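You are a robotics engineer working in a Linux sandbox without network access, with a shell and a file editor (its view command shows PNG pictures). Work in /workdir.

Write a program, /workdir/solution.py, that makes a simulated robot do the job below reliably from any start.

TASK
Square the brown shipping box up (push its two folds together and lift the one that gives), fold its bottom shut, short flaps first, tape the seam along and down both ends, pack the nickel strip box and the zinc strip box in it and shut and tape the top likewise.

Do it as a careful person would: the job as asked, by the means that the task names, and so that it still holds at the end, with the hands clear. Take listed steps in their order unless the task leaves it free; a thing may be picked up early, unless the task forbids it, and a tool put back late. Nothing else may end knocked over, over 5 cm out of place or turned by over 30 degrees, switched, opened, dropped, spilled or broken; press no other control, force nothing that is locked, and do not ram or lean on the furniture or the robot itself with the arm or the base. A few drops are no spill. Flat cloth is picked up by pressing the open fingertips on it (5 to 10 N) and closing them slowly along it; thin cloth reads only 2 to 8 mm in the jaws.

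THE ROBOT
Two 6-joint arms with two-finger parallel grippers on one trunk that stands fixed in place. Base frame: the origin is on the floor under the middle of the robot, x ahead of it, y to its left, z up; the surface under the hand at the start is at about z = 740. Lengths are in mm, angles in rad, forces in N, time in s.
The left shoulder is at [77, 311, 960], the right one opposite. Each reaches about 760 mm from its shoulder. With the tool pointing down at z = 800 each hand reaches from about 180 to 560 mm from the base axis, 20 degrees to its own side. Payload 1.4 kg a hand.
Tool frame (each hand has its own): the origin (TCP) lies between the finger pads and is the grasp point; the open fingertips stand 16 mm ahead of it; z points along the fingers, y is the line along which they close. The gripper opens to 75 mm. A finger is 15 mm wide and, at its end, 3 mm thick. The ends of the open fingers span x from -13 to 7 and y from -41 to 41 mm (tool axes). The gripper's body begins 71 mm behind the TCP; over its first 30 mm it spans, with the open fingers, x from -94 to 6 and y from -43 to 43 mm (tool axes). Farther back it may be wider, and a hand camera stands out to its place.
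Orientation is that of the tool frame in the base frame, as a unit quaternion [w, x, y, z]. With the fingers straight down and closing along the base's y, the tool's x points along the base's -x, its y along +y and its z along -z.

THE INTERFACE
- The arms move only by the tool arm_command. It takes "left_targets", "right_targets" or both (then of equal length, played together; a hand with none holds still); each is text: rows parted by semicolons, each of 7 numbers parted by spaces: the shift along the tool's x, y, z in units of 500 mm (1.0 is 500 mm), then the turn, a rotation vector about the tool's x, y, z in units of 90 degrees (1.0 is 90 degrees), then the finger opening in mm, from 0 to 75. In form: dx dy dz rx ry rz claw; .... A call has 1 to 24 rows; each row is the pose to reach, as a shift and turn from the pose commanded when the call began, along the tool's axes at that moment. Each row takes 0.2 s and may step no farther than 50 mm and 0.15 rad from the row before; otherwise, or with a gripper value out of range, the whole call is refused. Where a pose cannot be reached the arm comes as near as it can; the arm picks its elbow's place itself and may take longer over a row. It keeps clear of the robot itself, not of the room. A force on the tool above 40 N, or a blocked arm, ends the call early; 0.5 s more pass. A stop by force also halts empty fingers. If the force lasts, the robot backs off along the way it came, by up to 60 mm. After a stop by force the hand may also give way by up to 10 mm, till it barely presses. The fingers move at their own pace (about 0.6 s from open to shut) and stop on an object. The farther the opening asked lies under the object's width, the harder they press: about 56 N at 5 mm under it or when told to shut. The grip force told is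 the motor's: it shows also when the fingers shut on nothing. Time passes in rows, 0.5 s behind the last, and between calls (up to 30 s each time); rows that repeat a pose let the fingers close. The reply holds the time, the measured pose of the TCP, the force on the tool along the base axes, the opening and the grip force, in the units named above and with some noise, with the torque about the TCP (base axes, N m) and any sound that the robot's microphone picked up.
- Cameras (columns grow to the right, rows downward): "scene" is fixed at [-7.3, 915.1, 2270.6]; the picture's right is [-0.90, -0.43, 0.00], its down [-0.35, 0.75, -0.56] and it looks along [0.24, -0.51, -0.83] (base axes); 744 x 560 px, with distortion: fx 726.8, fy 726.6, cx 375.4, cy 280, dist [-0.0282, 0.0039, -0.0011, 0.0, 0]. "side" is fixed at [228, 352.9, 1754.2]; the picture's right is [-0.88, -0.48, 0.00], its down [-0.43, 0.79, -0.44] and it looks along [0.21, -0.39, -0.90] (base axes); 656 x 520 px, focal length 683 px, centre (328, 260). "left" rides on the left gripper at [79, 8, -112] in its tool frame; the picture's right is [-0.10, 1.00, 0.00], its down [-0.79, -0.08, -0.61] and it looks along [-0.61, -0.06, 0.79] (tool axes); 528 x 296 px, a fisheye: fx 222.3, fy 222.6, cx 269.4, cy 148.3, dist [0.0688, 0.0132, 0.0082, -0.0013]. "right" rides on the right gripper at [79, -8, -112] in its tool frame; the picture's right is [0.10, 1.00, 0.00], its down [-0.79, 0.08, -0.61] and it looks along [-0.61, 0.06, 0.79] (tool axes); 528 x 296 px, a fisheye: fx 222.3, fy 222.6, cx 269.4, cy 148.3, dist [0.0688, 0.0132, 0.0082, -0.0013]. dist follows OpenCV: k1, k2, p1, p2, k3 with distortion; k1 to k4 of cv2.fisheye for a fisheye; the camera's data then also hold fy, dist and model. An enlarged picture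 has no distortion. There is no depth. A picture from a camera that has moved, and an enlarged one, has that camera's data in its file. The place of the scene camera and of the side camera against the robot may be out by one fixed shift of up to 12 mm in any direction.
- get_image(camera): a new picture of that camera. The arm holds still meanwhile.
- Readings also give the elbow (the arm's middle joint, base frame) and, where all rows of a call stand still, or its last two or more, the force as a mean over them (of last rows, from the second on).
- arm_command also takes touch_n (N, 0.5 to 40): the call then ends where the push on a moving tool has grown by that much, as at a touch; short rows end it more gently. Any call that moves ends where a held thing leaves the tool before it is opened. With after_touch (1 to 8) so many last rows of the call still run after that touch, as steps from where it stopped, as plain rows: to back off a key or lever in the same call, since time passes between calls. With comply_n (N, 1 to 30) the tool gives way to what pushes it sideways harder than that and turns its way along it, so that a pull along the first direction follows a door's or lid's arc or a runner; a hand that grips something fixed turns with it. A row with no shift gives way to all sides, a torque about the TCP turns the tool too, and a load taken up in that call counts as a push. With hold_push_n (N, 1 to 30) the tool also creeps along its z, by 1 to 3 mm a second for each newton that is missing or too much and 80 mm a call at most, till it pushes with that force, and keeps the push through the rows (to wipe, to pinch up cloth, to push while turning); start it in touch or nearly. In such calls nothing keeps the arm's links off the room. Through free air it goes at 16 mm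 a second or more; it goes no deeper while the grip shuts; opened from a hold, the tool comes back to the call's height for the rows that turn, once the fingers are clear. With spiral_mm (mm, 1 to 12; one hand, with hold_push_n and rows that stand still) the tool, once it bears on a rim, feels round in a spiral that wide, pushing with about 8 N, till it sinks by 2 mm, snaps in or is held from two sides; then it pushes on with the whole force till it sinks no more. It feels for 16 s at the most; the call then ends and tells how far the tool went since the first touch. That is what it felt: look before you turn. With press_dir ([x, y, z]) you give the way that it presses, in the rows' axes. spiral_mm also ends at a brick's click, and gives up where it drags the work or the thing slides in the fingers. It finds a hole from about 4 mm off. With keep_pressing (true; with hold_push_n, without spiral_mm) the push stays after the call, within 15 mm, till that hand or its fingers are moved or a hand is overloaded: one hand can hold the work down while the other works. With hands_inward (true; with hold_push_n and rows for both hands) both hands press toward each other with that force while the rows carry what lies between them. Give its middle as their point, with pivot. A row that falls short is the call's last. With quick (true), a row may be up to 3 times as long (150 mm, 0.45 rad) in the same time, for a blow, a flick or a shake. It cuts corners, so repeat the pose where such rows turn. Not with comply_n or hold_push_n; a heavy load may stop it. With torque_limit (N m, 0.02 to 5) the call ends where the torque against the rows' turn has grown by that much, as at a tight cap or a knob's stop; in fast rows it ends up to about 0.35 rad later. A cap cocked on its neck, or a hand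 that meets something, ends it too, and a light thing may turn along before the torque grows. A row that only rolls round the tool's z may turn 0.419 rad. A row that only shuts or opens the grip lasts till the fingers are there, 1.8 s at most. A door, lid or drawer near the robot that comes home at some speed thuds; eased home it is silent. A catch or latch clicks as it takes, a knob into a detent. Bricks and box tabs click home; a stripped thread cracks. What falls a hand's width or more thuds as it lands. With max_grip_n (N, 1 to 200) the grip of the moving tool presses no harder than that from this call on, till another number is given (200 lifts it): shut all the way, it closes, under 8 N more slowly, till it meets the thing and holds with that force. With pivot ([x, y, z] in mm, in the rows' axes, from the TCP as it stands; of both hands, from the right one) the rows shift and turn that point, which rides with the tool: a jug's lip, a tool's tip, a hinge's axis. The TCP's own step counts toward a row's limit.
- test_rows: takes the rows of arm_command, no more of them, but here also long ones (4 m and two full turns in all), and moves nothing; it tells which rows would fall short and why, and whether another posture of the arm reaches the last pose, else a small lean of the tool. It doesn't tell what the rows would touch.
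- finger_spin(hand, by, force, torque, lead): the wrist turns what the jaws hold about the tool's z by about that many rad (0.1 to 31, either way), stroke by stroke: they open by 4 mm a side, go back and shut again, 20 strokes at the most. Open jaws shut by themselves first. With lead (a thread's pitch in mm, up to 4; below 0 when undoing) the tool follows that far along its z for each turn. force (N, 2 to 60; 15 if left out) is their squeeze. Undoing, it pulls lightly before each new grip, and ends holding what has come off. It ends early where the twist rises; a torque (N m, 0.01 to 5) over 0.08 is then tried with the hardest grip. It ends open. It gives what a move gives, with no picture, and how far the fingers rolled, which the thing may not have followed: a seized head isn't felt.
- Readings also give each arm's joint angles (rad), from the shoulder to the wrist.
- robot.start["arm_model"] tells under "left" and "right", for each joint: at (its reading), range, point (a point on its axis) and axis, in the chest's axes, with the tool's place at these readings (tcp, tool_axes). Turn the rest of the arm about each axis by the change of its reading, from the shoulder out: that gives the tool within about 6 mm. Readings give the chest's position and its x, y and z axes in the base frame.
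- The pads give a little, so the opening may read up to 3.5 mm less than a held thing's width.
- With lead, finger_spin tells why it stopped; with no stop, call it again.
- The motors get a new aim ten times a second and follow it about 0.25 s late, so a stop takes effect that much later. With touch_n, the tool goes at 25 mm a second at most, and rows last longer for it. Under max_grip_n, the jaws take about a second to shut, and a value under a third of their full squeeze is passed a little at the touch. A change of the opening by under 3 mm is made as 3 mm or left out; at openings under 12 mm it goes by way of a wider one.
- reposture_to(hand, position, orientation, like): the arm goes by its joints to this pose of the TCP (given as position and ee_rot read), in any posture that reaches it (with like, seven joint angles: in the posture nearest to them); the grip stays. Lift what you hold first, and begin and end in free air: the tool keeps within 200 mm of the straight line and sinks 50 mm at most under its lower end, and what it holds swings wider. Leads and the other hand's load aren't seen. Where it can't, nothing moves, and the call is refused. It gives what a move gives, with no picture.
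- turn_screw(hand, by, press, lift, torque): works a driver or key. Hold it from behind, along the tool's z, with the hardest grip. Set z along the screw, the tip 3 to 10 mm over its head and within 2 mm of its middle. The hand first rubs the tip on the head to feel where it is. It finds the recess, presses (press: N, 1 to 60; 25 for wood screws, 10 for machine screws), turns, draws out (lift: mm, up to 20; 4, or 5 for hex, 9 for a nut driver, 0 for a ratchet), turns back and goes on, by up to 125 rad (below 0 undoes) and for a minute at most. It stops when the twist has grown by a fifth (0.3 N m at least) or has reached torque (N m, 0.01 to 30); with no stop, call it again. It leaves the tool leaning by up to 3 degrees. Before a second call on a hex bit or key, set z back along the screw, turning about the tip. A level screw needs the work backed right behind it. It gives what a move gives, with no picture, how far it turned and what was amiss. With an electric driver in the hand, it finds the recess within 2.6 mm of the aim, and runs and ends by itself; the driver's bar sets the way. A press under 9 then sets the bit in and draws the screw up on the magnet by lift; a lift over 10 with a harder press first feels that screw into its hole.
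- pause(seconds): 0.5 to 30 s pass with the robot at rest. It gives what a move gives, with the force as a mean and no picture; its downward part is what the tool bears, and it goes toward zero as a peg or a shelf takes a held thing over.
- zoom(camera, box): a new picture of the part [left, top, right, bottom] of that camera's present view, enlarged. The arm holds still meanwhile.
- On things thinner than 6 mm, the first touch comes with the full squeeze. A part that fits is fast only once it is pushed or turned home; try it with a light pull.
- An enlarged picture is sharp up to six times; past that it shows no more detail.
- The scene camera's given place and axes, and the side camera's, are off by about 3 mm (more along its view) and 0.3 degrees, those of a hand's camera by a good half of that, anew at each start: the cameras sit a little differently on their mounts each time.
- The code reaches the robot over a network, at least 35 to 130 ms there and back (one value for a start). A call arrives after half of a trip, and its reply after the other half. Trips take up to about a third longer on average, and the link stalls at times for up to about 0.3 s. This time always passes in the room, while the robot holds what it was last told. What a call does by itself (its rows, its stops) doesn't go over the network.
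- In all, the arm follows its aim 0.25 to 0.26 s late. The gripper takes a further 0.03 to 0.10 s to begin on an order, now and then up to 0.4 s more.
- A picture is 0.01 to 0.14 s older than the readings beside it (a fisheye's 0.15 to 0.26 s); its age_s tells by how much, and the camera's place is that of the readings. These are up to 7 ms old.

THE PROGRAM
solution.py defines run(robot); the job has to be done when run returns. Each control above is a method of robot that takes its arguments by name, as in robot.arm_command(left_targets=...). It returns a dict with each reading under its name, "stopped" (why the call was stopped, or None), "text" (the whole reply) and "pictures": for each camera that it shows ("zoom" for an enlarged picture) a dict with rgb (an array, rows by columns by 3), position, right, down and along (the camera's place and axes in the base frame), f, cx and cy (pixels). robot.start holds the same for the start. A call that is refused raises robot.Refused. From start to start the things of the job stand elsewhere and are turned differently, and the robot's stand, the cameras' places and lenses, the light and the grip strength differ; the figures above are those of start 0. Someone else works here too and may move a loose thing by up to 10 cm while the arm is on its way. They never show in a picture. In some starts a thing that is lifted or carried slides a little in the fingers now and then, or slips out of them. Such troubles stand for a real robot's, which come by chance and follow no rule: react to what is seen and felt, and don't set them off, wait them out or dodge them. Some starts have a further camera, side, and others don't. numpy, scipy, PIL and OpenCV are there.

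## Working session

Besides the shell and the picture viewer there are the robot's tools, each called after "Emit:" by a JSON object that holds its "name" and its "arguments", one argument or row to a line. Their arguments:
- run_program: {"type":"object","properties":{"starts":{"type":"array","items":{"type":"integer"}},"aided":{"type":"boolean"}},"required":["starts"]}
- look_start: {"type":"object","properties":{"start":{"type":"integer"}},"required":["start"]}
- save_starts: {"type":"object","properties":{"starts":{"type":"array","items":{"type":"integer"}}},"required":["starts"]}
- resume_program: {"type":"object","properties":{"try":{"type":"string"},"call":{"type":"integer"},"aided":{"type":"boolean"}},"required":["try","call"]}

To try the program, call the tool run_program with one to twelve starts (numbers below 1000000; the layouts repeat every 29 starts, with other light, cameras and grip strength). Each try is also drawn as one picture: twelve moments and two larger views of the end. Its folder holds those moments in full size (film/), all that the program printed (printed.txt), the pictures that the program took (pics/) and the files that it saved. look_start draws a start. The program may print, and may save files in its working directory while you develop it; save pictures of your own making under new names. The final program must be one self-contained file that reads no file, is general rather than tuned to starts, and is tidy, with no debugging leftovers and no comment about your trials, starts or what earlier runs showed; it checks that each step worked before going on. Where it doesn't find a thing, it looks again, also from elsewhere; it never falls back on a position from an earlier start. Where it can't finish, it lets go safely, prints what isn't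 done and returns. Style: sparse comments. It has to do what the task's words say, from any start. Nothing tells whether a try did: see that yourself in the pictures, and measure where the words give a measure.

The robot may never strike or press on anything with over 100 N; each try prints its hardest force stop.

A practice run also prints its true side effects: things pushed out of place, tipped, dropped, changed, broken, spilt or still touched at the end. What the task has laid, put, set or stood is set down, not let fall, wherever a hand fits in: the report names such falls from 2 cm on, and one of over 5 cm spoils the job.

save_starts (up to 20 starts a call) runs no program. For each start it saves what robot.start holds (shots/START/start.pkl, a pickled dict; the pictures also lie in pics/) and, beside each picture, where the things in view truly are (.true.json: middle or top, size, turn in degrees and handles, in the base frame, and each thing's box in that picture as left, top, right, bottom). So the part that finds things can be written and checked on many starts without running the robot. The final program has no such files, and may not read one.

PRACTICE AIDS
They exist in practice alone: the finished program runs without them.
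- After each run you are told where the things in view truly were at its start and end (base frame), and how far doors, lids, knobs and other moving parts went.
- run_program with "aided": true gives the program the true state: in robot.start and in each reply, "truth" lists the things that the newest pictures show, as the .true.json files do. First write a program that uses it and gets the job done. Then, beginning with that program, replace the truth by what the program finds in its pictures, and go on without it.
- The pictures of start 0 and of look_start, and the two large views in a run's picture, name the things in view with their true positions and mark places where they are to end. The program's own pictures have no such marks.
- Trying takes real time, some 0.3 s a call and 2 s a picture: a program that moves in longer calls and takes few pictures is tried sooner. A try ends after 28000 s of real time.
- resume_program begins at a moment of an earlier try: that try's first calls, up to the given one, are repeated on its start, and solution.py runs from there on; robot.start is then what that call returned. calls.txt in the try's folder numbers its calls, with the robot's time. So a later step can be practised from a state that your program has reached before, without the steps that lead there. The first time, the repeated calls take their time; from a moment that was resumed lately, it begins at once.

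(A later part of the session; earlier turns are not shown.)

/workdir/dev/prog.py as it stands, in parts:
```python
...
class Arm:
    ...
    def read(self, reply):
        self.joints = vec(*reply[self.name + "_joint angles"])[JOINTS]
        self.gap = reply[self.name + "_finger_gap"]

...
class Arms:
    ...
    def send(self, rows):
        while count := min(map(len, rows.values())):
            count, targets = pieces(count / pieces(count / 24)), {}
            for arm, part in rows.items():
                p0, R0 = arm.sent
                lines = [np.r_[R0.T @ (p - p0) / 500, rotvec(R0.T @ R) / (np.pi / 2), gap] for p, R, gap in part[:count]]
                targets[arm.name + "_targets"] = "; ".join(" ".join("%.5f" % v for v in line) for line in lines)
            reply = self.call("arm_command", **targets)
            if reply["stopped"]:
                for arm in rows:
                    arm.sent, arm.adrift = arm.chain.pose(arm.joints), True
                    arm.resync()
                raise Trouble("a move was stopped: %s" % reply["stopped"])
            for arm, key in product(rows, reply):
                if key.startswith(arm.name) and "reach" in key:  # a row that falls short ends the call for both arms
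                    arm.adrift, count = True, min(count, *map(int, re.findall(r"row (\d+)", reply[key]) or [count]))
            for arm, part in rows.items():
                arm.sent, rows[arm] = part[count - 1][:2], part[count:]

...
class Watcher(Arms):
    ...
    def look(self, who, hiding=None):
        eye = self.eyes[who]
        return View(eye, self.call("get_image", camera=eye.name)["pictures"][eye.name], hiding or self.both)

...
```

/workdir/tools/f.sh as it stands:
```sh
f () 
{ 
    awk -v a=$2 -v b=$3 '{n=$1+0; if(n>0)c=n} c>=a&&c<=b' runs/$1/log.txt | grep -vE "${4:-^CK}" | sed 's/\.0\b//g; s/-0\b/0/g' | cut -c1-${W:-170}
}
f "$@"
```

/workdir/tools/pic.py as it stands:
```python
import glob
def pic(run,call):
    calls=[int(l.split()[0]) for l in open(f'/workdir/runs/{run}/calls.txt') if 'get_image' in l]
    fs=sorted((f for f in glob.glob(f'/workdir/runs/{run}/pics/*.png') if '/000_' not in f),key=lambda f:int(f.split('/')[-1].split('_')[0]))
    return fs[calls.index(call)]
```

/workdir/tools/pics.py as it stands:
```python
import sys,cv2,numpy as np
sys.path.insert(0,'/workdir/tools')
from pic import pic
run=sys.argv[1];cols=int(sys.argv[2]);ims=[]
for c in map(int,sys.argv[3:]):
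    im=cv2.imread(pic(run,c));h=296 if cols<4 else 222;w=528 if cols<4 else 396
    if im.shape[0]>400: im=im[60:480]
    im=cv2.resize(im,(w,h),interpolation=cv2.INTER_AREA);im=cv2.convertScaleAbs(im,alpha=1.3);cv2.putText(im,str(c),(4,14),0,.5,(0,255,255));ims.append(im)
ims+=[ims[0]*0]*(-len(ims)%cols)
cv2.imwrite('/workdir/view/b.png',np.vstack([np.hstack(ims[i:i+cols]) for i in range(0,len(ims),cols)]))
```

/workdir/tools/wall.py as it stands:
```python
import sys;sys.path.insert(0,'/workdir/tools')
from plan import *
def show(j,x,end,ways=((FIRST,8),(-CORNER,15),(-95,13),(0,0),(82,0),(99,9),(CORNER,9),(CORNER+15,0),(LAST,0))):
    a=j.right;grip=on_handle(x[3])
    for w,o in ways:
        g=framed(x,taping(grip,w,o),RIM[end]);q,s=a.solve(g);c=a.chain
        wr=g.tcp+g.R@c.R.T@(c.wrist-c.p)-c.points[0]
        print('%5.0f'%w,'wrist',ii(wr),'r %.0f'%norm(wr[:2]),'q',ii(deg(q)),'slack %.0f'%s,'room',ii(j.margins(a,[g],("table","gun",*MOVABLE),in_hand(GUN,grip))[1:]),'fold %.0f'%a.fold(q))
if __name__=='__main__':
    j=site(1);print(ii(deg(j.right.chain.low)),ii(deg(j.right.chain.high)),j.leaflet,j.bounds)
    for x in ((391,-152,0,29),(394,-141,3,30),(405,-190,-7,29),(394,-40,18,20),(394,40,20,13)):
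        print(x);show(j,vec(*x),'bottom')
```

```bash
cd /workdir; cat src/f_moves.py src/g_plan.py
```

```text
# ---------------------------------------------------------------- the hands' ways, each in the frame of its work

def from_local(x, p, height=TABLE):
    return Rz(x[2]) @ p + (x[0], x[1], height)


def to_local(x, p, height=TABLE):
    return Rz(-x[2]) @ (p - (x[0], x[1], height))


def framed(x, goals, height=TABLE):
    """Goals given about the place x = (x, y, turn), in the base frame."""
    if not isinstance(goals, Goal):
        return [framed(x, goal, height) for goal in goals]
    return goals.but(p=from_local(x, goals.p, height), R=Rz(x[2]) @ goals.R, force=Rz(x[2]) @ goals.force)


def backstop(z=3, push=0, press=0):
    return Goal((0, 111, z), Rx(-35) @ DOWN, 0, (0, -push, -press), (0, -2.5, 16))


def lifter(y, z, gap=7, force=(0, 0, 0)):
    return Goal((0, y, z), Rx(38) @ DOWN, gap, force, (0, gap / 2 + 2.5, 16))


def wall_push(shear):
    """The push that bends the folds, so that lifting one does not tip the box."""
    return min(18, 2.9 / sin(shear)) * np.clip((50 - shear) / 30, 0, 1)


def rising_wall(shear):
    """The lifting fingers on the wall that rises, a little under its fold."""
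    under, slope = np.clip((shear - 20) * 0.4, 0, 18), max(shear, 69)
    p = 135 * vec(-cos(shear), sin(shear)) - under * vec(-cos(slope), sin(slope)) - min(3, under / 3) * vec(sin(shear), cos(shear))
    return lifter(p[0] - 100, p[1] + 2, force=wall_push(shear) * Y)


def on_fold(shear, press=0, radius=135):
    return lifter(-100 - radius * cos(shear), 2 + radius * sin(shear), force=-press * Z)


def flap_fingers(dip):
    return aim(vec(cos(dip), 0, -sin(dip)), -Y)


def hook(tilt, dip, depth, gap, shift=(0, 0, 0)):
    """The lower finger under the upper long flap of the lying box, as that tilts about its far end."""
    p = vec(115.5, -15, 0) + Ry(tilt) @ vec(-231, 0, 143) + shift
    return Goal(p, flap_fingers(dip), gap, at=(0, gap / 2, 16 - depth))


HOOKING = [hook(0, 60, 0, 75, (-20, 0, 70)), hook(0, 55, 15, 75, (-15, 0, 0)), hook(0, 40, 48, 75, (-4, 0, -3)),
           *(hook(tilt, 40 - tilt, 50, gap) for tilt, gap in ((5, 60), (10, 45), (15, 28), (20, 12)))]


def raising(start, end):
    """From the hooked box at `start` until it stands at `end`, whose x lies along the short walls."""
    first = vec(*(start[:2] + Rz(start[2])[:2, 0] * 31), start[2])
    goals = []
    for tilt, lift in [(20, 12), *((tilt, 15) for tilt in range(30, 91, 10)), (90, -1)]:
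        p = Ry(tilt) @ vec(-115.5, -15, 71.5) + Z * (lift + 73 * cos(tilt) + 115.5 * sin(tilt))
        goals.append(framed(first + (end - first) * (tilt - 20) / 70, Goal(p, flap_fingers(tilt), 0, at=(0, 0, -34))))
    return goals + [goals[-1].but(65 * Z, gap=40, R=Rz(30) @ Ry(-14) @ Rz(-30) @ goals[-1].R)]


def on_flap(side, half, radius, angle, lean, force=0, back=0, pitch=0):
    """A fingertip on the flap that is hinged `half` to that side, folded in by `angle`."""
    out = Y * side
    along, normal = Z * cos(angle) - out * sin(angle), out * cos(angle) + Z * sin(angle)
    R = Rx(-side * lean) @ Ry(-pitch) @ DOWN
    return Goal(out * half - X * back + along * radius + normal * 3, R, 0, -force * normal, (0, 0, 14))


def on_short(side, radius, angle, force=0, lean=35):
    return on_flap(side, 102, radius, angle, lean, force, back=35).but(-4 * Z)


def on_long(side, radius, angle, force=0):
    return on_flap(side, 72, radius, angle, 45, force, pitch=10)


def round_long(side, turn, pitch, bend=0):
    """The jaws round a long flap that is bent out by an angle."""
    R = Rx(-side * bend)
    return Goal(72 * side * Y + R @ Z * 25, R @ Rz(turn) @ Ry(-pitch) @ DOWN, 50, at=(0, 0, 0))


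def holding(x, y, z, press=0):
    """The left fingertip on the shut flaps, leaning far out of the gun's way."""
    return Goal((x, y, z + 2), Rx(-55) @ DOWN, 0, -press * Z, (0, -2.5, 15))


def pinching(side, x, z, half, squeeze=0):
    return Goal((x, side * half, z), Rx(-side * 45) @ Ry(-10) @ DOWN, 0, -side * squeeze * Y, (0, -side * 2.5, 15))


def on_strip(turn, pitch=0, along=0, roll=0):
    return framed((0, 0, turn), Goal((along, 0, 31), Rx(roll) @ Ry(-pitch) @ DOWN, 75, at=(0, 0, 0)), 0)


def on_handle(lean):
    return Goal(ROLLER + (-195, 33.5, -6), Ry(-lean) @ DOWN, 75, at=(0, 0, 0))


HALF_RUN, BEND = 99.0, 17.0
CORNER = HALF_RUN + np.pi / 2 * BEND
FIRST, LAST = -CORNER - 42, CORNER + 37


def track(way):
    """The roller's middle, the normal into the box and the tangent, `way` from mid-seam towards -x."""
    turn = np.sign(way) * np.clip((abs(way) - HALF_RUN) / BEND, 0, np.pi / 2)
    normal, tangent = vec(np.sin(turn), 0, -np.cos(turn)), vec(-np.cos(turn), 0, -np.sin(turn))
    beyond = np.sign(way) * max(abs(way) - CORNER, 0)
    return vec(-np.clip(way, -HALF_RUN, HALF_RUN), 0, -3) - BEND * normal + beyond * tangent, normal, tangent


def way_of(p):
    along, up = abs(p[0]) - HALF_RUN, p[2] + 3
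    if along <= 0 and up > -4:
        return -p[0]
    return -np.sign(p[0]) * (CORNER - up if up <= 0 else HALF_RUN + BEND * np.arctan2(along, up))


def gun_turn(slope):
    """The gun's axes with its handle raised by `slope` from the way it goes."""
    return np.c_[vec(cos(slope), 0, -sin(slope)), vec(sin(slope), 0, cos(slope)), -Y]


def taping(grip, way, out=0, steer=0, slope=None):
    """The hand that holds the gun by `grip`, with the roller on its track or `out` from it."""
    p, normal, _ = track(way)
    slope = slope or np.interp(way, [-CORNER - 45, -CORNER, -90, 0, 95], [79, 73, 68, 54, 40])
    return Goal(p - out * normal, rot(-normal * rad(steer)) @ gun_turn(slope) @ grip.R, 0, at=roller_in(grip))


def roller_in(grip):
    return grip.R.T @ (ROLLER - grip.p)


def slid(grip, x):
    """The grip after the held thing has shifted by x[:3] and turned by x[3:] degrees about it."""
    R = rot(-rad(x[3:]))
    return grip.but(p=grip.p - R @ x[:3], R=R @ grip.R)


def carried(blocks, grip, p, R):
    return placed(blocks, R @ grip.R.T, p - R @ grip.R.T @ grip.p)


def in_hand(blocks, grip):
    return (corners(blocks) - grip.tcp) @ grip.R


# ---------------------------------------------------------------- choosing where to work

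MOVABLE = ("arm", "box", *STRIPS)


def lengthwise(x):
    """The same place, with x along the long walls and away from the robot."""
    return vec(x[0], x[1], wrap(x[2], 180))


def crosswise(x):
    """The same place, with x along the short walls and away from the robot."""
    return vec(x[0], x[1], wrap(x[2] - 90, 180))


def sweep(start, end, pivot=(0, 0), count=6):
    """Places from one to another, turning about a pivot; the shift is done before the turn is."""
    a, b = (x[:2] + Rz(x[2])[:2, :2] @ pivot for x in (start, end))
    turns = np.linspace(start[2], end[2], count + 1)
    return [vec(*(a + (b - a) * min(1, 1.5 * i / count) - Rz(turn)[:2, :2] @ pivot), turn) for i, turn in enumerate(turns)]


class Planner(Watcher):
    def room(self, blocks, ignore=MOVABLE):
        others = [b for name, b in self.obstacles.items() if name not in ("table", *ignore)]
        return distance(corners(blocks), np.vstack(others)).min()

    def support(self, x, half):
        """How far a rectangle at this place keeps inside the table's edges."""
        points = corners(on_table([block((0, 0, 0), (*half, 0))], x))[:, :2]
        return np.r_[points.min(0) - self.bounds[0], self.bounds[1] - points.max(0)].min()

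    def short_flap_margins(self, x, end):
        frame, poses = crosswise(x), ((95, -35), (60, 30), (52, 130, 0, 22))
        return [self.room(box_shape(*stands(end, x))) - 15, self.support(x, (102, 72)) + 5,
                *(self.margins(arm, framed(frame, [on_short(arm.side, *p) for p in poses], RIM[end]), MOVABLE) for arm in self.both)]

    def squaring_margins(self, x):
        flat, end = x[:3], vec(x[3], x[4], x[2])
        return [self.room(box_shape("side", flat)) - 10, self.support(flat, (70, 130)), 45 - abs(x[2]), 90 - norm(end - flat) / 2,
                self.support(flat + (0, 200, 0), (1, 1)) + 30,
                self.margins(self.left, framed(flat, [backstop(3), backstop(50)]), ("table", *MOVABLE)),
                self.margins(self.right, framed(flat, [lifter(-251, 3), on_fold(90), on_fold(138)]), ("table", *MOVABLE)),
                self.margins(self.right, framed(flat, HOOKING[:3]) + raising(flat, end)[::3], MOVABLE),
                *self.short_flap_margins(end + (0, 0, 90), "bottom")]

    def sealing_margins(self, x, end):
        """x: the box's place and the hand's lean on the gun."""
        grip = on_handle(x[3])
        rolling = [taping(grip, FIRST, 8), taping(grip, -CORNER, 15), taping(grip, -95, 13), taping(grip, CORNER + 10, 8),
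                   *(taping(grip, way, 0, steer) for way in (90, LAST) for steer in (-2, 2))]
        margins = [self.support(x, (102, 72)) + (5 if end == "bottom" else 35), 45 - abs(x[3] - 20) * 1.3, (38 - x[3]) * 4,
                   self.margins(self.right, framed(x, rolling, RIM[end]), ("table", "gun", *MOVABLE), in_hand(GUN, grip)),
                   self.margins(self.left, framed(x, [holding(-70, -9, 50), holding(-70, -9, 0), holding(0, 50, 0)], RIM[end]), MOVABLE)]
        for arm in self.both:
            goals = [on_long(arm.side, 95, -35), on_long(arm.side, 50, 90)]
            goals += [pinching(arm.side, -8, z, 80) for z in (-82, 35)] if end == "bottom" else []
            margins.append(self.margins(arm, framed(x, goals, RIM[end]), MOVABLE))
        return margins

    def gun_margins(self, x, lean):
        goal = framed(x, on_handle(lean))
        goals = [goal.but(shift) for shift in (0, -35 * goal.R[:, 2], -75 * goal.R[:, 2], 60 * Z, 120 * Z)]
        return self.margins(self.right, goals, ("table", "gun", *MOVABLE))

    def plan_sites(self):
        near = max(self.bounds[0, 0] + 95, 365)
        x = optimum([(near, y, 0, near - 15, y / 2 - 50) for y in range(-180, 121, 30)], (15, 20, 8, 15, 20), self.squaring_margins)
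        self.sites = {"flat": x[:3], "bottom flaps": vec(x[3], x[4], x[2] + 90)}
        self.sites["top flaps"] = optimum([(near - 15, y, 90) for y in range(-120, 81, 40)], (15, 20, 8),
                                          lambda x: self.short_flap_margins(x, "top") + [60 - abs(x[2] - 90) * 2])
        far = min(self.leaflet[0] - 165, 430)
        for end in RIM:
            options = [(far, y, turn, 24 - turn / 2) for y, turn in ((-180, 0), (-140, 0), (-120, 10), (-90, 15), (-60, 20), (0, 20), (60, 23))]
            self.sites[end] = optimum(options, (-15, 20, 6, 6), partial(self.sealing_margins, end=end))
        self.sites["landing"] = vec(max(self.bounds[0, 0] + 125, 385), self.sites["bottom"][1] / 2, 0)

    def work_area(self):
        """Everything that the box and the hands near the table will pass over."""
        flat = self.sites["flat"]
        area = [on_table([block((0, -70, 0), (116, 172, 60))], x) for x in sweep(self.places["box"][:3], flat, (0, -70))]
        area.append(on_table([block((45, 150, 0), (60, 50, 60))], flat))
        return np.vstack(area + [on_table(disc((0, 0, 0), 130, 60), x) for x in map(self.sites.get, ("bottom flaps", "bottom", "landing"))])
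```

```bash
cd /workdir; for d in runs/114_*; do echo -n "$d "; grep -E "site (bottom|top) \(" $d/log.txt | awk '{print $3,$4,$6}' | sort -u | tr '\n' ' '; echo; done; diff -r src old/c17b/ | head; cat /tmp/p.py; cat tools/plan.py; python3 tools/pics.py 114_start141 3 189 190 191 195 196 197 204 206 209
```

```text
runs/114_start141 bottom (444.4,-179.6,-8.3,31.2) 11.5 
runs/114_start146 bottom (392.8,-94.0,10.7,22.1) 18.3 top (391.2,-20.5,21.1,12.6) 1.64 
runs/114_start147 bottom (428.2,-162.2,-2.4,22.3) 19.2 top (448.2,-144.2,3.0,20.1) 9.7 
runs/114_start149 bottom (395.5,-98.4,7.2,24.3) 17.2 top (393.9,48.5,20.3,12.9) 0.23 
runs/114_start150 bottom (407.5,-117.6,3.6,24.4) 17.7 
runs/114_start152 bottom (425.2,-169.9,-4.5,23.6) 17.4 top (451.9,-158.0,0.1,22.2) 7.0 
runs/114_start153 bottom (399.7,-94.7,7.7,25.0) 17.7 top (402.3,-31.2,17.8,17.6) 1.92 
runs/114_start156 bottom (422.1,-167.1,-2.9,23.7) 18.0 top (451.1,-167.6,-0.1,21.9) 7.1 
runs/114_start160 bottom (407.0,-149.3,0.3,22.5) 17.2 top (424.2,-98.5,8.7,16.9) 4.0 
runs/114_start163 bottom (406.9,-84.9,10.3,23.5) 19.6 
runs/114_start164 bottom (380.6,-109.7,8.0,22.5) 8.6 top (381.3,63.6,23.0,17.8) -7.1 
runs/114_start173 bottom (430.8,-161.5,-2.1,25.4) 18.0 top (462.8,-185.6,-2.3,25.1) 8.2 
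import sys;sys.path.insert(0,'/workdir/tools')
from wall import *
out={}
for s in map(int,sys.argv[1:]):
    j=site(s);j.plan_sites();T=j.sites;out[s]=T
    def r(x,end):
        a=j.right;c=a.chain;g=framed(x,taping(on_handle(x[3]),CORNER,9),RIM[end]);return norm((g.tcp+g.R@c.R.T@(c.wrist-c.p)-c.points[0])[:2])
    print(s,*['| '+ii(T[e])+' '+low(j.sealing_margins(T[e],e))+' w%.0f r%.0f'%(worst(j.sealing_margins(T[e],e)),r(T[e],e)) for e in RIM],flush=True)
    pickle.dump(T,open('/tmp/sites_%d.pkl'%s,'wb'))
import sys;sys.path.insert(0,'/workdir/dev')
from dbg import *
class Rb: start=pickle.load(open('/workdir/shots/0/start.pkl','rb'))
S=pickle.load(open('/workdir/dev/sites.pkl','rb'))
def site(s):
    j=Dev(Rb) if hasattr(prog,'Job') else Planner(Rb);d=S[s];j.bounds,j.leaflet=d['bounds'],d['leaflet'];j.obstacles['leaflet']=on_table(LEAFLET,j.leaflet);j.places['box']=d['places']['box'];j.obstacles['box']=box_shape('side',j.places['box'])
    for k in LOOSE: j.note(k,d['places'][k])
    return j
def low(m):
    v=[np.min(a) for a in m];k=int(np.argmin(v));return '%.0f#%d.%d'%(v[k],k,np.argmin(m[k]))
if __name__=='__main__':
  for s in map(int,sys.argv[1:]):
    j=site(s);t=time.time();j.plan_sites();T=j.sites;A=j.work_area()
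    print(s,ii(T['flat']),ii(T['bottom flaps'][:2]),low(j.squaring_margins(np.r_[T['flat'],T['bottom flaps'][:2]])),'|',ii(T['top flaps']),low(j.short_flap_margins(T['top flaps'],'top')),*['| '+ii(T[e])+' '+low(j.sealing_margins(T[e],e)) for e in RIM],'|',ii([distance(corners(j.obstacles[k]),A).min() for k in STRIPS]),'%.0fs'%(time.time()-t))
```

View /workdir/view/b.png

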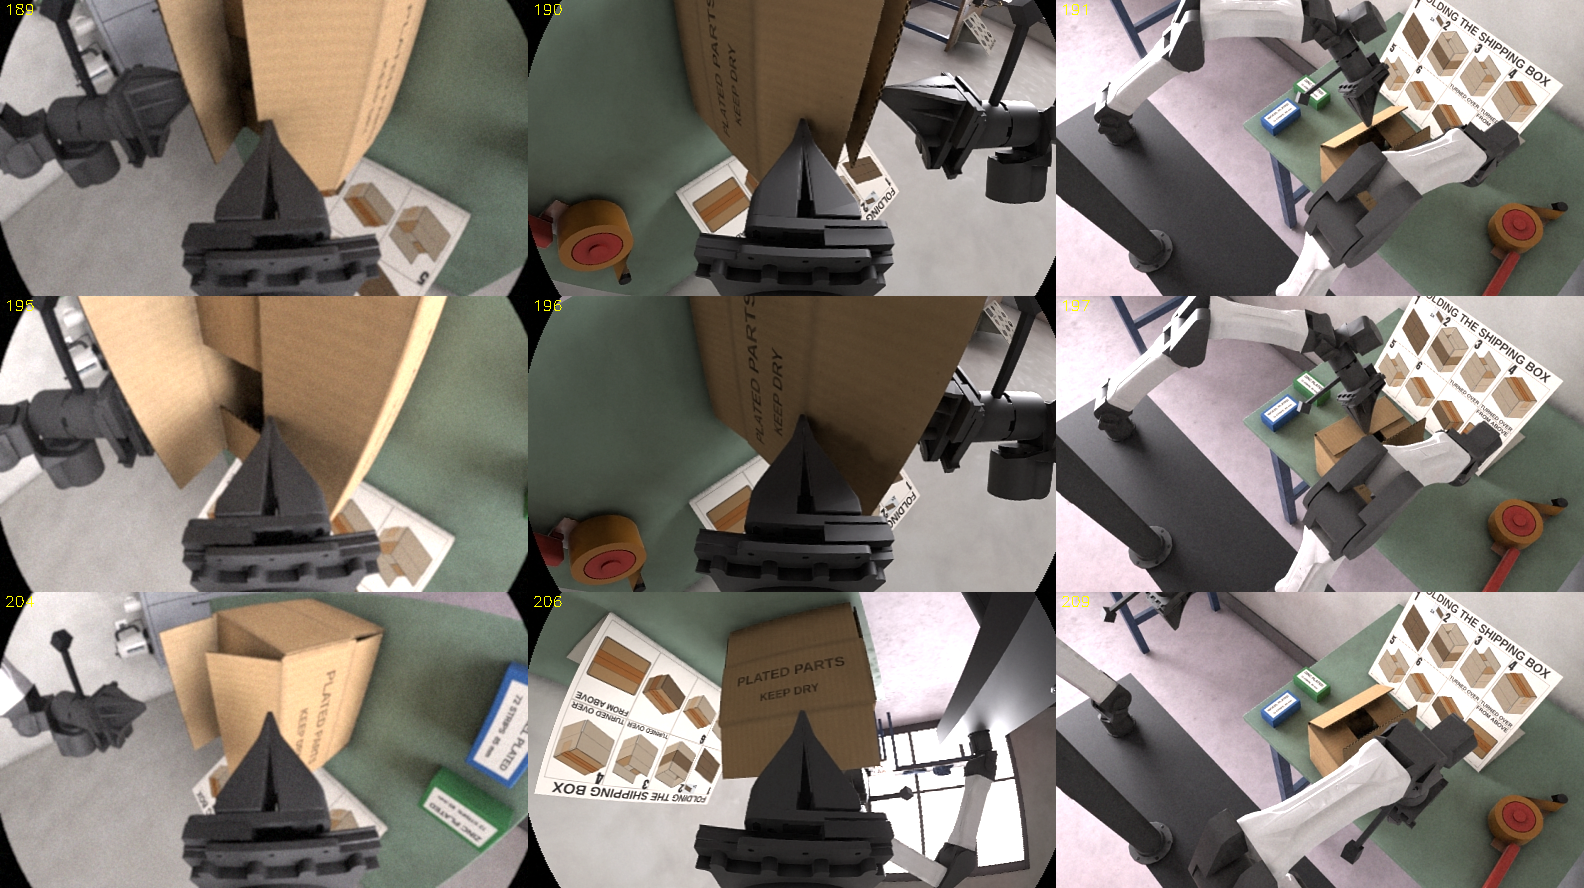

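```bash
cd /workdir; ls -d runs/1[01][0-9]_* | sed 's#runs/##; s/_.*//' | uniq -c | tr '\n' ' '; echo; python3 - <<'E'
import glob,re
for d in sorted(glob.glob('runs/1[01][0-9]_*')):
    try: L=open(d+'/log.txt').read().split('\n')
    except: continue
    cur=None;out=[]
    for l in L:
        m=re.match(r'(\d+) STEP seal (\w)',l)
        if m: cur=[m.group(2)+m.group(1)];out.append(cur);sh=None
        if cur is None: continue
        m=re.match(r'\d+ (long|waited|aside) (.*)',l)
        if m: cur.append(m.group(1)[0]+m.group(2).replace(' ','/'))
        m=re.match(r'\d+ shut \((.*)\) \((.*)\)',l)
        if m:
            a,b=[list(map(float,g.split(','))) for g in m.groups()];cur.append('S y%.0f,%.0f z%.0f,%.0f'%(a[1],b[1],a[2],b[2]));cur.append(a[1]-b[1])
    for c in out:
        a=[float(t[1:].split('/')[0]) for t in c[1:] if isinstance(t,str) and t[0]=='a']
        if (a and abs(a[0])>5.7) or (isinstance(c[-1],float) and c[-1]>52): print(d[5:],*[('%.0f'%t if isinstance(t,float) else t) for t in c])
E
```

```text
      1 100       1 101       1 102      12 103      12 104       1 105       1 106       1 107       4 108       1 109       3 110       1 111      12 112      12 113      12 114 
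103_start105 b179 l(48.9,-52.1) S y29,-25 z-15,-4 54
103_start105 b352 l(51.2,-40.9) S y30,-33 z-21,-28 63
103_start89 b180 l(49.2,-52.4) S y36,-36 z-4,-3 72
103_start89 b316 l(51.7,-38.6) S y31,-32 z-26,-28 63
103_start89 b448 l(50.9,-38.4) S y30,-32 z-24,-27 62
103_start89 b544 l(50.5,-38.5) S y30,-31 z-24,-26 61
103_start89 b661 l(51.4,-38.4) S y29,-32 z-26,-26 62
104_start102 t686 l98.6 a6.4/89.0
114_start141 b180 l101.4 a11.5/86.4 S y13,-66 z-3,-2 79
114_start141 b252 S y24,-64 z-4,-2 87
114_start146 t1050 S y29,-28 z-0,2 56
114_start146 t1201 S y30,-26 z-1,2 56
114_start146 t1319 S y32,-25 z-0,2 57
114_start146 t1429 S y32,-25 z-0,2 57
114_start146 t1522 S y31,-24 z-0,2 56
114_start152 b687 S y31,-24 z-1,1 55
```

```bash
cd /workdir; python3 - <<'E'
import glob,re
for d in sorted(glob.glob('runs/11[24]_*'))+sorted(glob.glob('runs/104_*')):
    try: L=open(d+'/log.txt').read().split('\n')
    except: continue
    cur=None;out=[];T='';B=''
    for l in L:
        if l.startswith('     T'): T=re.sub(r'.*shear ','sh',l)
        m=re.match(r'(\d+) STEP seal (\w)',l)
        if m: cur=[m.group(2)+m.group(1),(T.split(' T ')[0] if m.group(2)=='b' else T.split(' B ')[0]+' T '+T.split(' T ')[-1])];out.append(cur);sh=None
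        if cur is None: continue
        m=re.match(r'\d+ (long|waited|aside) (.*)',l)
        if m: cur.append(m.group(1)[0]+m.group(2).replace(' ','/'))
        m=re.match(r'\d+ shut \((.*)\) \((.*)\)',l)
        if m:
            a,b=[list(map(float,g.split(','))) for g in m.groups()];cur.append('S y%.0f,%.0f z%.0f,%.0f'%(a[1],b[1],a[2],b[2]))
    print(d[5:],' | '.join(' '.join(c) for c in out if len(c)>3))
E
```

```text
112_start116 b164 sh88 B 86/86/-0/-0 l105.4 w4/90.4 a1.49/73.3 | t561 sh89 T 78/78/-1/1 l119.6 w36/91.1 a-1.83/81.2
112_start119 b198 sh87 B 86/86/-0/-0 l100.1 a-0.41/78.2 | t575 sh89 T 78/78/0/-0 l118.0 w20/91.2 a-2.05/85.1
112_start124 b183 sh88 B 86/86/-1/-0 l104.1 w0/91.5 a1.08/74.9 | t579 sh89 T 78/78/-1/-0 l113.7 w36/91.2 a0.15/76.5
112_start127 b182 sh88 B 86/86/-1/-0 l99.3 a2.52/80.9 | t771 sh89 T 78/78/-1/-0 l119.0 w24/91.5 a-1.18/79.7
112_start128 b174 sh88 B 85/86/-0/-0 l102.5 a2.60/86.6 | t587 sh90 T 78/78/-1/-1 l114.4 w24/90.3 a0.22/81.7
112_start129 b198 sh87 B 86/86/-1/-0 l99.7 a3.9/80.3 | t580 sh89 T 78/78/-0/1 l121.2 w36/91.1 a-0.08/81.5
112_start132 b197 sh88 B 86/86/-1/-0 l103.7 a3.7/82.3 | t564 sh89 T 78/78/-0/0 l123.9 w56/91.3 a1.21/80.3
112_start133 b176 sh88 B 86/86/0/-0 l101.5 a-1.14/83.0 | t554 sh89 T 78/78/-0/-0 l121.8 w48/91.3 a-1.68/78.4
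112_start136 b256 sh88 B 85/86/-0/-0 l102.9 a2.30/86.3 | t627 sh89 T 78/78/-1/-0 l117.9 w40/91.2 a1.08/74.7
112_start137 b164 sh88 B 86/86/0/0 l97.3 a3.4/82.1 | t548 sh90 T 78/78/0/-0 l113.9 w28/89.3 a-1.33/84.3
112_start138 b180 sh88 B 86/86/-0/-0 l101.6 a2.44/83.1 | t561 sh89 T 78/78/-1/-0 l117.0 w20/91.6 a-0.97/85.6
112_start139 b167 sh87 B 86/86/-1/-1 l102.3 a3.3/82.4 | t548 sh89 T 78/78/1/-1 l117.0 w24/91.4 a0.00/79.5
114_start141 b180 sh87 B 86/86/-0/-1 l101.4 a11.5/86.4 S y13,-66 z-3,-2
114_start146 b263 sh87 B 86/82/-0/0 l106.9 w92/91.5 a5.3/80.1 S y19,-22 z-1,0 | t693 sh90 T 78/78/1/-1 l119.3 w212/92.0 a3.1/80.6 S y18,-28 z0,2
114_start147 b181 sh88 B 85/86/0/0 l102.5 a3.2/81.5 S y19,-20 z-3,1 | t554 sh89 T 78/78/-1/1 l117.7 w24/91.1 a1.49/82.4 S y20,-17 z-3,2
114_start149 b191 sh88 B 85/86/0/0 l107.6 w12/91.1 a2.70/74.0 S y19,-18 z-3,2 | t662 sh90 T 78/78/1/-0 l117.9 w116/91.8 a1.67/80.8 S y20,-24 z-2,5
114_start150 b194 sh87 B 86/86/0/-0 l98.8 a2.61/77.3 S y19,-16 z4,1
114_start152 b183 sh88 B 86/86/-0/-0 l102.8 a1.62/80.7 S y17,-21 z-1,1 | t1038 sh88 T 78/78/-0/-1 l119.0 w24/91.0 a-0.19/78.3 S y18,-18 z-1,4
114_start153 b183 sh88 B 86/86/-0/0 l105.3 w16/91.5 a3.4/73.9 S y18,-18 z0,1 | t579 sh89 T 78/78/-1/1 l117.0 w52/91.9 a1.75/76.3 S y19,-20 z1,2
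114_start156 b182 sh88 B 86/86/-0/0 l104.3 w0/91.4 a4.0/72.4 S y18,-19 z-4,1 | t553 sh89 T 78/78/-1/-0 l118.7 w20/90.5 a-1.26/84.3 S y20,-18 z-3,2
114_start160 b185 sh88 B 86/86/-0/0 l103.4 a1.76/85.3 S y18,-21 z-2,2 | t588 sh89 T 78/78/1/-1 l121.1 w44/91.1 a-0.04/80.8 S y19,-21 z-2,4
114_start163 b173 sh88 B 86/86/-0/-0 l105.3 w12/91.6 a0.27/76.5 S y19,-17 z-0,0
114_start164 b197 sh88 B 86/86/-0/1 l106.3 w12/91.6 a-0.26/73.0 S y18,-18 z1,-0 | t588 sh89 T 78/78/1/0 l124.0 w280/91.8 a0.54/82.1 S y22,-24 z-0,4
114_start173 b186 sh88 B 86/86/-1/-1 l102.9 a2.56/80.9 S y15,-22 z2,-0 | t598 sh89 T 78/78/0/-1 l117.9 w28/91.5 a-0.23/76.5 S y17,-19 z4,-0
104_start102 b198 sh88 B 85/86/-0/-1 l101.4 a0.80/83.3 | t686 sh89 T 1/1/7/-0 l98.6 a6.4/89.0
104_start105 b206 sh88 B 85/86/-1/-1 l105.4 w16/91.4 a2.17/76.3 | t784 sh89 T 78/78/1/0 l120.4 w116/91.8 a1.47/77.8
104_start106 b228 sh88 B 85/86/-0/-0 l105.8 w0/90.7 a1.90/70.7 | t794 sh89 T 78/78/-1/0 l121.2 w156/92.0 a0.05/81.3
104_start65 b360 sh87 B 86/86/-0/-1 l103.3 a3.1/80.0 | t728 sh88 T 78/78/-0/-0 l118.8 w24/91.6 a0.71/79.4
104_start68 b342 sh88 B 85/86/-1/-0 l99.8 a0.96/81.5 | t722 sh89 T 78/78/0/-1 l115.9 w20/90.5 a0.21/82.5
104_start72 b196 sh88 B 86/86/-0/-0 l100.8 a1.77/77.1 | t565 sh89 T 78/78/-0/-0 l117.9 w28/91.9 a-0.92/83.7
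104_start88 b247 sh88 B 85/86/-0/-1 l102.5 a0.93/81.6 | t673 sh89 T 78/78/2/-0 l122.3 w92/91.8 a0.22/77.8
104_start89 b196 sh88 B 86/86/-1/-1 l100.7 a3.9/81.3 | t570 sh89 T 78/78/-1/0 l116.2 w20/92.0 a0.45/84.4
104_start91 b189 sh88 B 86/86/-1/-0 l101.9 a2.56/82.3 | t584 sh89 T 78/78/2/-0 l120.1 w72/91.0 a0.75/79.9
104_start92 b197 sh87 B 86/86/-0/-1 l102.8 a-0.99/82.1 | t592 sh89 T 78/78/2/-1 l128.0 w256/91.8 a0.11/79.2
104_start93 b179 sh88 B 86/86/-1/0 l103.3 a0.64/81.8 | t554 sh89 T 78/78/-0/-1 l118.4 w32/91.5 a-1.13/77.7
104_start96 b278 sh88 B 86/86/-1/-1 l100.9 a1.31/80.1 | t669 sh89 T 78/78/-1/0 l122.0 w44/91.2 a-1.10/77.4
```

```bash
cd /workdir; tools/f.sh 114_start163 197 256 | head -60; cat tools/near.sh
```

```text
199 gun (403.4,-442.5,8.2) 0.93 196
202 gun (405.8,-440.4,8.3) 0.93 213
203 at gun (-3.1,2.3,-1.2)
209 down (0.8,0.2,4.8) (0.2,0.3,0)
215 gun (464.3,-443.3,8) 0.98 232
218 gun (468,-444,7.9) 0.98 228
219 at gun (-2.3,0.5,0.1)
223 ** thud stopped in row 9 (right hand): the held thing left the tool; the commanded pose is now the measured one
223 TROUBLE a move was stopped: stopped in row 9 (right hand): the held thing left the tool; the commanded pose is now the measured one
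233 box bottom (401,-81.3,11,88.7,90.6,63.1,63.2,62.9) 0.70 224
233 box bottom (401.1,-81.8,10.9,89,55.1,80,55.2,83) 0.93 248
233 box bottom (400,-81.1,11,88.5,-8.3,78,54.9,78) 0.64 200
     T front(387,-10,856) yaw -169 tilt 90 shear 89 B 88/88/53/53 T 0/0/2/1
233 site bottom (406.9,-84.9,10.3,23.5) 19.1 19.6
233 STEP seal bottom
238 confirm (0.7,-1.1,0) 0.88 [[62 83] [53 59] [92 92]]
244 box bottom (399.9,-84.3,11,88.8,90.3,78,90,66.2) 0.88 161
244 shut (0.1,8.2,39.8) (-5.9,-17.6,0)
244 TROUBLE the long flaps are not shut
253 box bottom (401.6,-80.5,10.6,89,90.9,79.6,84.4,82.7) 0.76 237
253 box bottom (401.8,-82.1,10.7,89.1,55.1,80.2,53.9,82.6) 0.95 260
253 box bottom (401.7,-81.6,10.8,88.9,21.2,78,53.6,78) 0.72 206
     T front(387,-10,856) yaw -169 tilt 90 shear 89 B 88/88/53/53 T 0/0/2/0
253 site bottom (406.9,-84.9,10.3,23.5) 19 19.6
253 STEP seal bottom
for d in runs/$1_*; do echo -n "${d#runs/}: "; grep -E "^[0-9]+ (land 14|rolled .* 1[4-9][0-9]|cut|whole)" $d/log.txt | sed -E 's/^[0-9]+ land.* true\(([^)]*)\).*/L(\1)/; s/^[0-9]+ rolled ([0-9]+) ([0-9]+) .* true\(([^)]*)\).*/R\2(\3)/; s/^[0-9]+ cut /c/; s/^[0-9]+ whole (.).*/\1 |/' | tr '\n' ' '; echo; done
```

```bash
cd /workdir; tools/f.sh 114_start150 211 260 '^CK|box bottom' | head -50
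```

```text
213 held (-75.7,-10.6,1.6)
216 gun (440.4,-529.4,0.6) 0.98 235
219 gun (442.8,-527.9,0.7) 0.98 215
220 at gun (-10.4,9.2,0.8)
238 land -167.7 (40,7.6,-47.4) -7.8 true(44,118,-24) err(-4,-111,-24) raw(-2,-105,-21) box(-7,7,0) seen 0.4 (4,-13,17,0) sight 1 48 
  ! slack -17 right (507,-76,1114) (4,55,24,88,23,90)
239 TROUBLE the roller has left the seam
  ! slack -8 right (529,-72,1147) (4,52,24,88,23,90)
248 down (22.5,-10.9,13) (-3.1,0.6,0)
     T front(399,-17,856) yaw 178 tilt 90 shear 88 B 88/88/53/53 T 0/0/2/-1
259 site bottom (407.5,-117.6,3.6,24.4) -12.1 17.7
```

```bash
cd /workdir; sed -n 220,245p runs/114_start163/calls.txt | tr '\n' ';' | sed 's/ s / /g; s/arm_command/A/g; s/get_image/I/g'; echo; python3 tools/pics.py 114_start163 3 228 230 233 236 237 238 242 243 244; cp view/b.png view/a.png; sed -n 219,240p runs/114_start150/calls.txt | tr '\n' ';' | sed 's/ s / /g; s/arm_command/A/g; s/get_image/I/g'; tools/f.sh 114_start150 213 240 '^CK' 
```

```text
220 516.0 A;221 516.0 I;222 519.1 A;223 522.1 A;224 524.1 A;225 526.2 A;226 529.3 A;227 529.4 I;228 530.2 reposture_to;229 533.0 A;230 533.0 I;231 536.2 A;232 538.8 A;233 538.9 I;234 544.3 A;235 547.1 A;236 547.1 I;237 547.2 I;238 547.3 I;239 549.2 A;240 552.1 A;241 555.7 pause;242 555.7 I;243 555.8 I;244 555.9 I;245 558.6 A;
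219 549.5 I;220 551.9 A;221 554.0 A;222 554.1 I;223 557.3 A;224 562.0 A;225 566.5 A;226 570.9 A;227 571.0 I;228 575.5 I;229 575.7 I;230 578.6 A;231 578.8 I;232 582.8 I;233 583.1 I;234 584.4 A;235 585.5 A;236 586.5 A;237 587.5 A;238 588.8 A;239 591.3 A;240 592.5 A;213 held (-75.7,-10.6,1.6)
216 gun (440.4,-529.4,0.6) 0.98 235
219 gun (442.8,-527.9,0.7) 0.98 215
220 at gun (-10.4,9.2,0.8)
238 land -167.7 (40,7.6,-47.4) -7.8 true(44,118,-24) err(-4,-111,-24) raw(-2,-105,-21) box(-7,7,0) seen 0.4 (4,-13,17,0) sight 1 48 
  ! slack -17 right (507,-76,1114) (4,55,24,88,23,90)
239 TROUBLE the roller has left the seam
  ! slack -8 right (529,-72,1147) (4,52,24,88,23,90)Traceback (most recent call last):
  File "/workdir/tools/pics.py", line 6, in <module>
    im=cv2.imread(pic(run,c));h=296 if cols<4 else 222;w=528 if cols<4 else 396
                  ~~~^^^^^^^
  File "/workdir/tools/pic.py", line 5, in pic
    return fs[calls.index(call)]
              ~~~~~~~~~~~^^^^^^
ValueError: 228 is not in list
```

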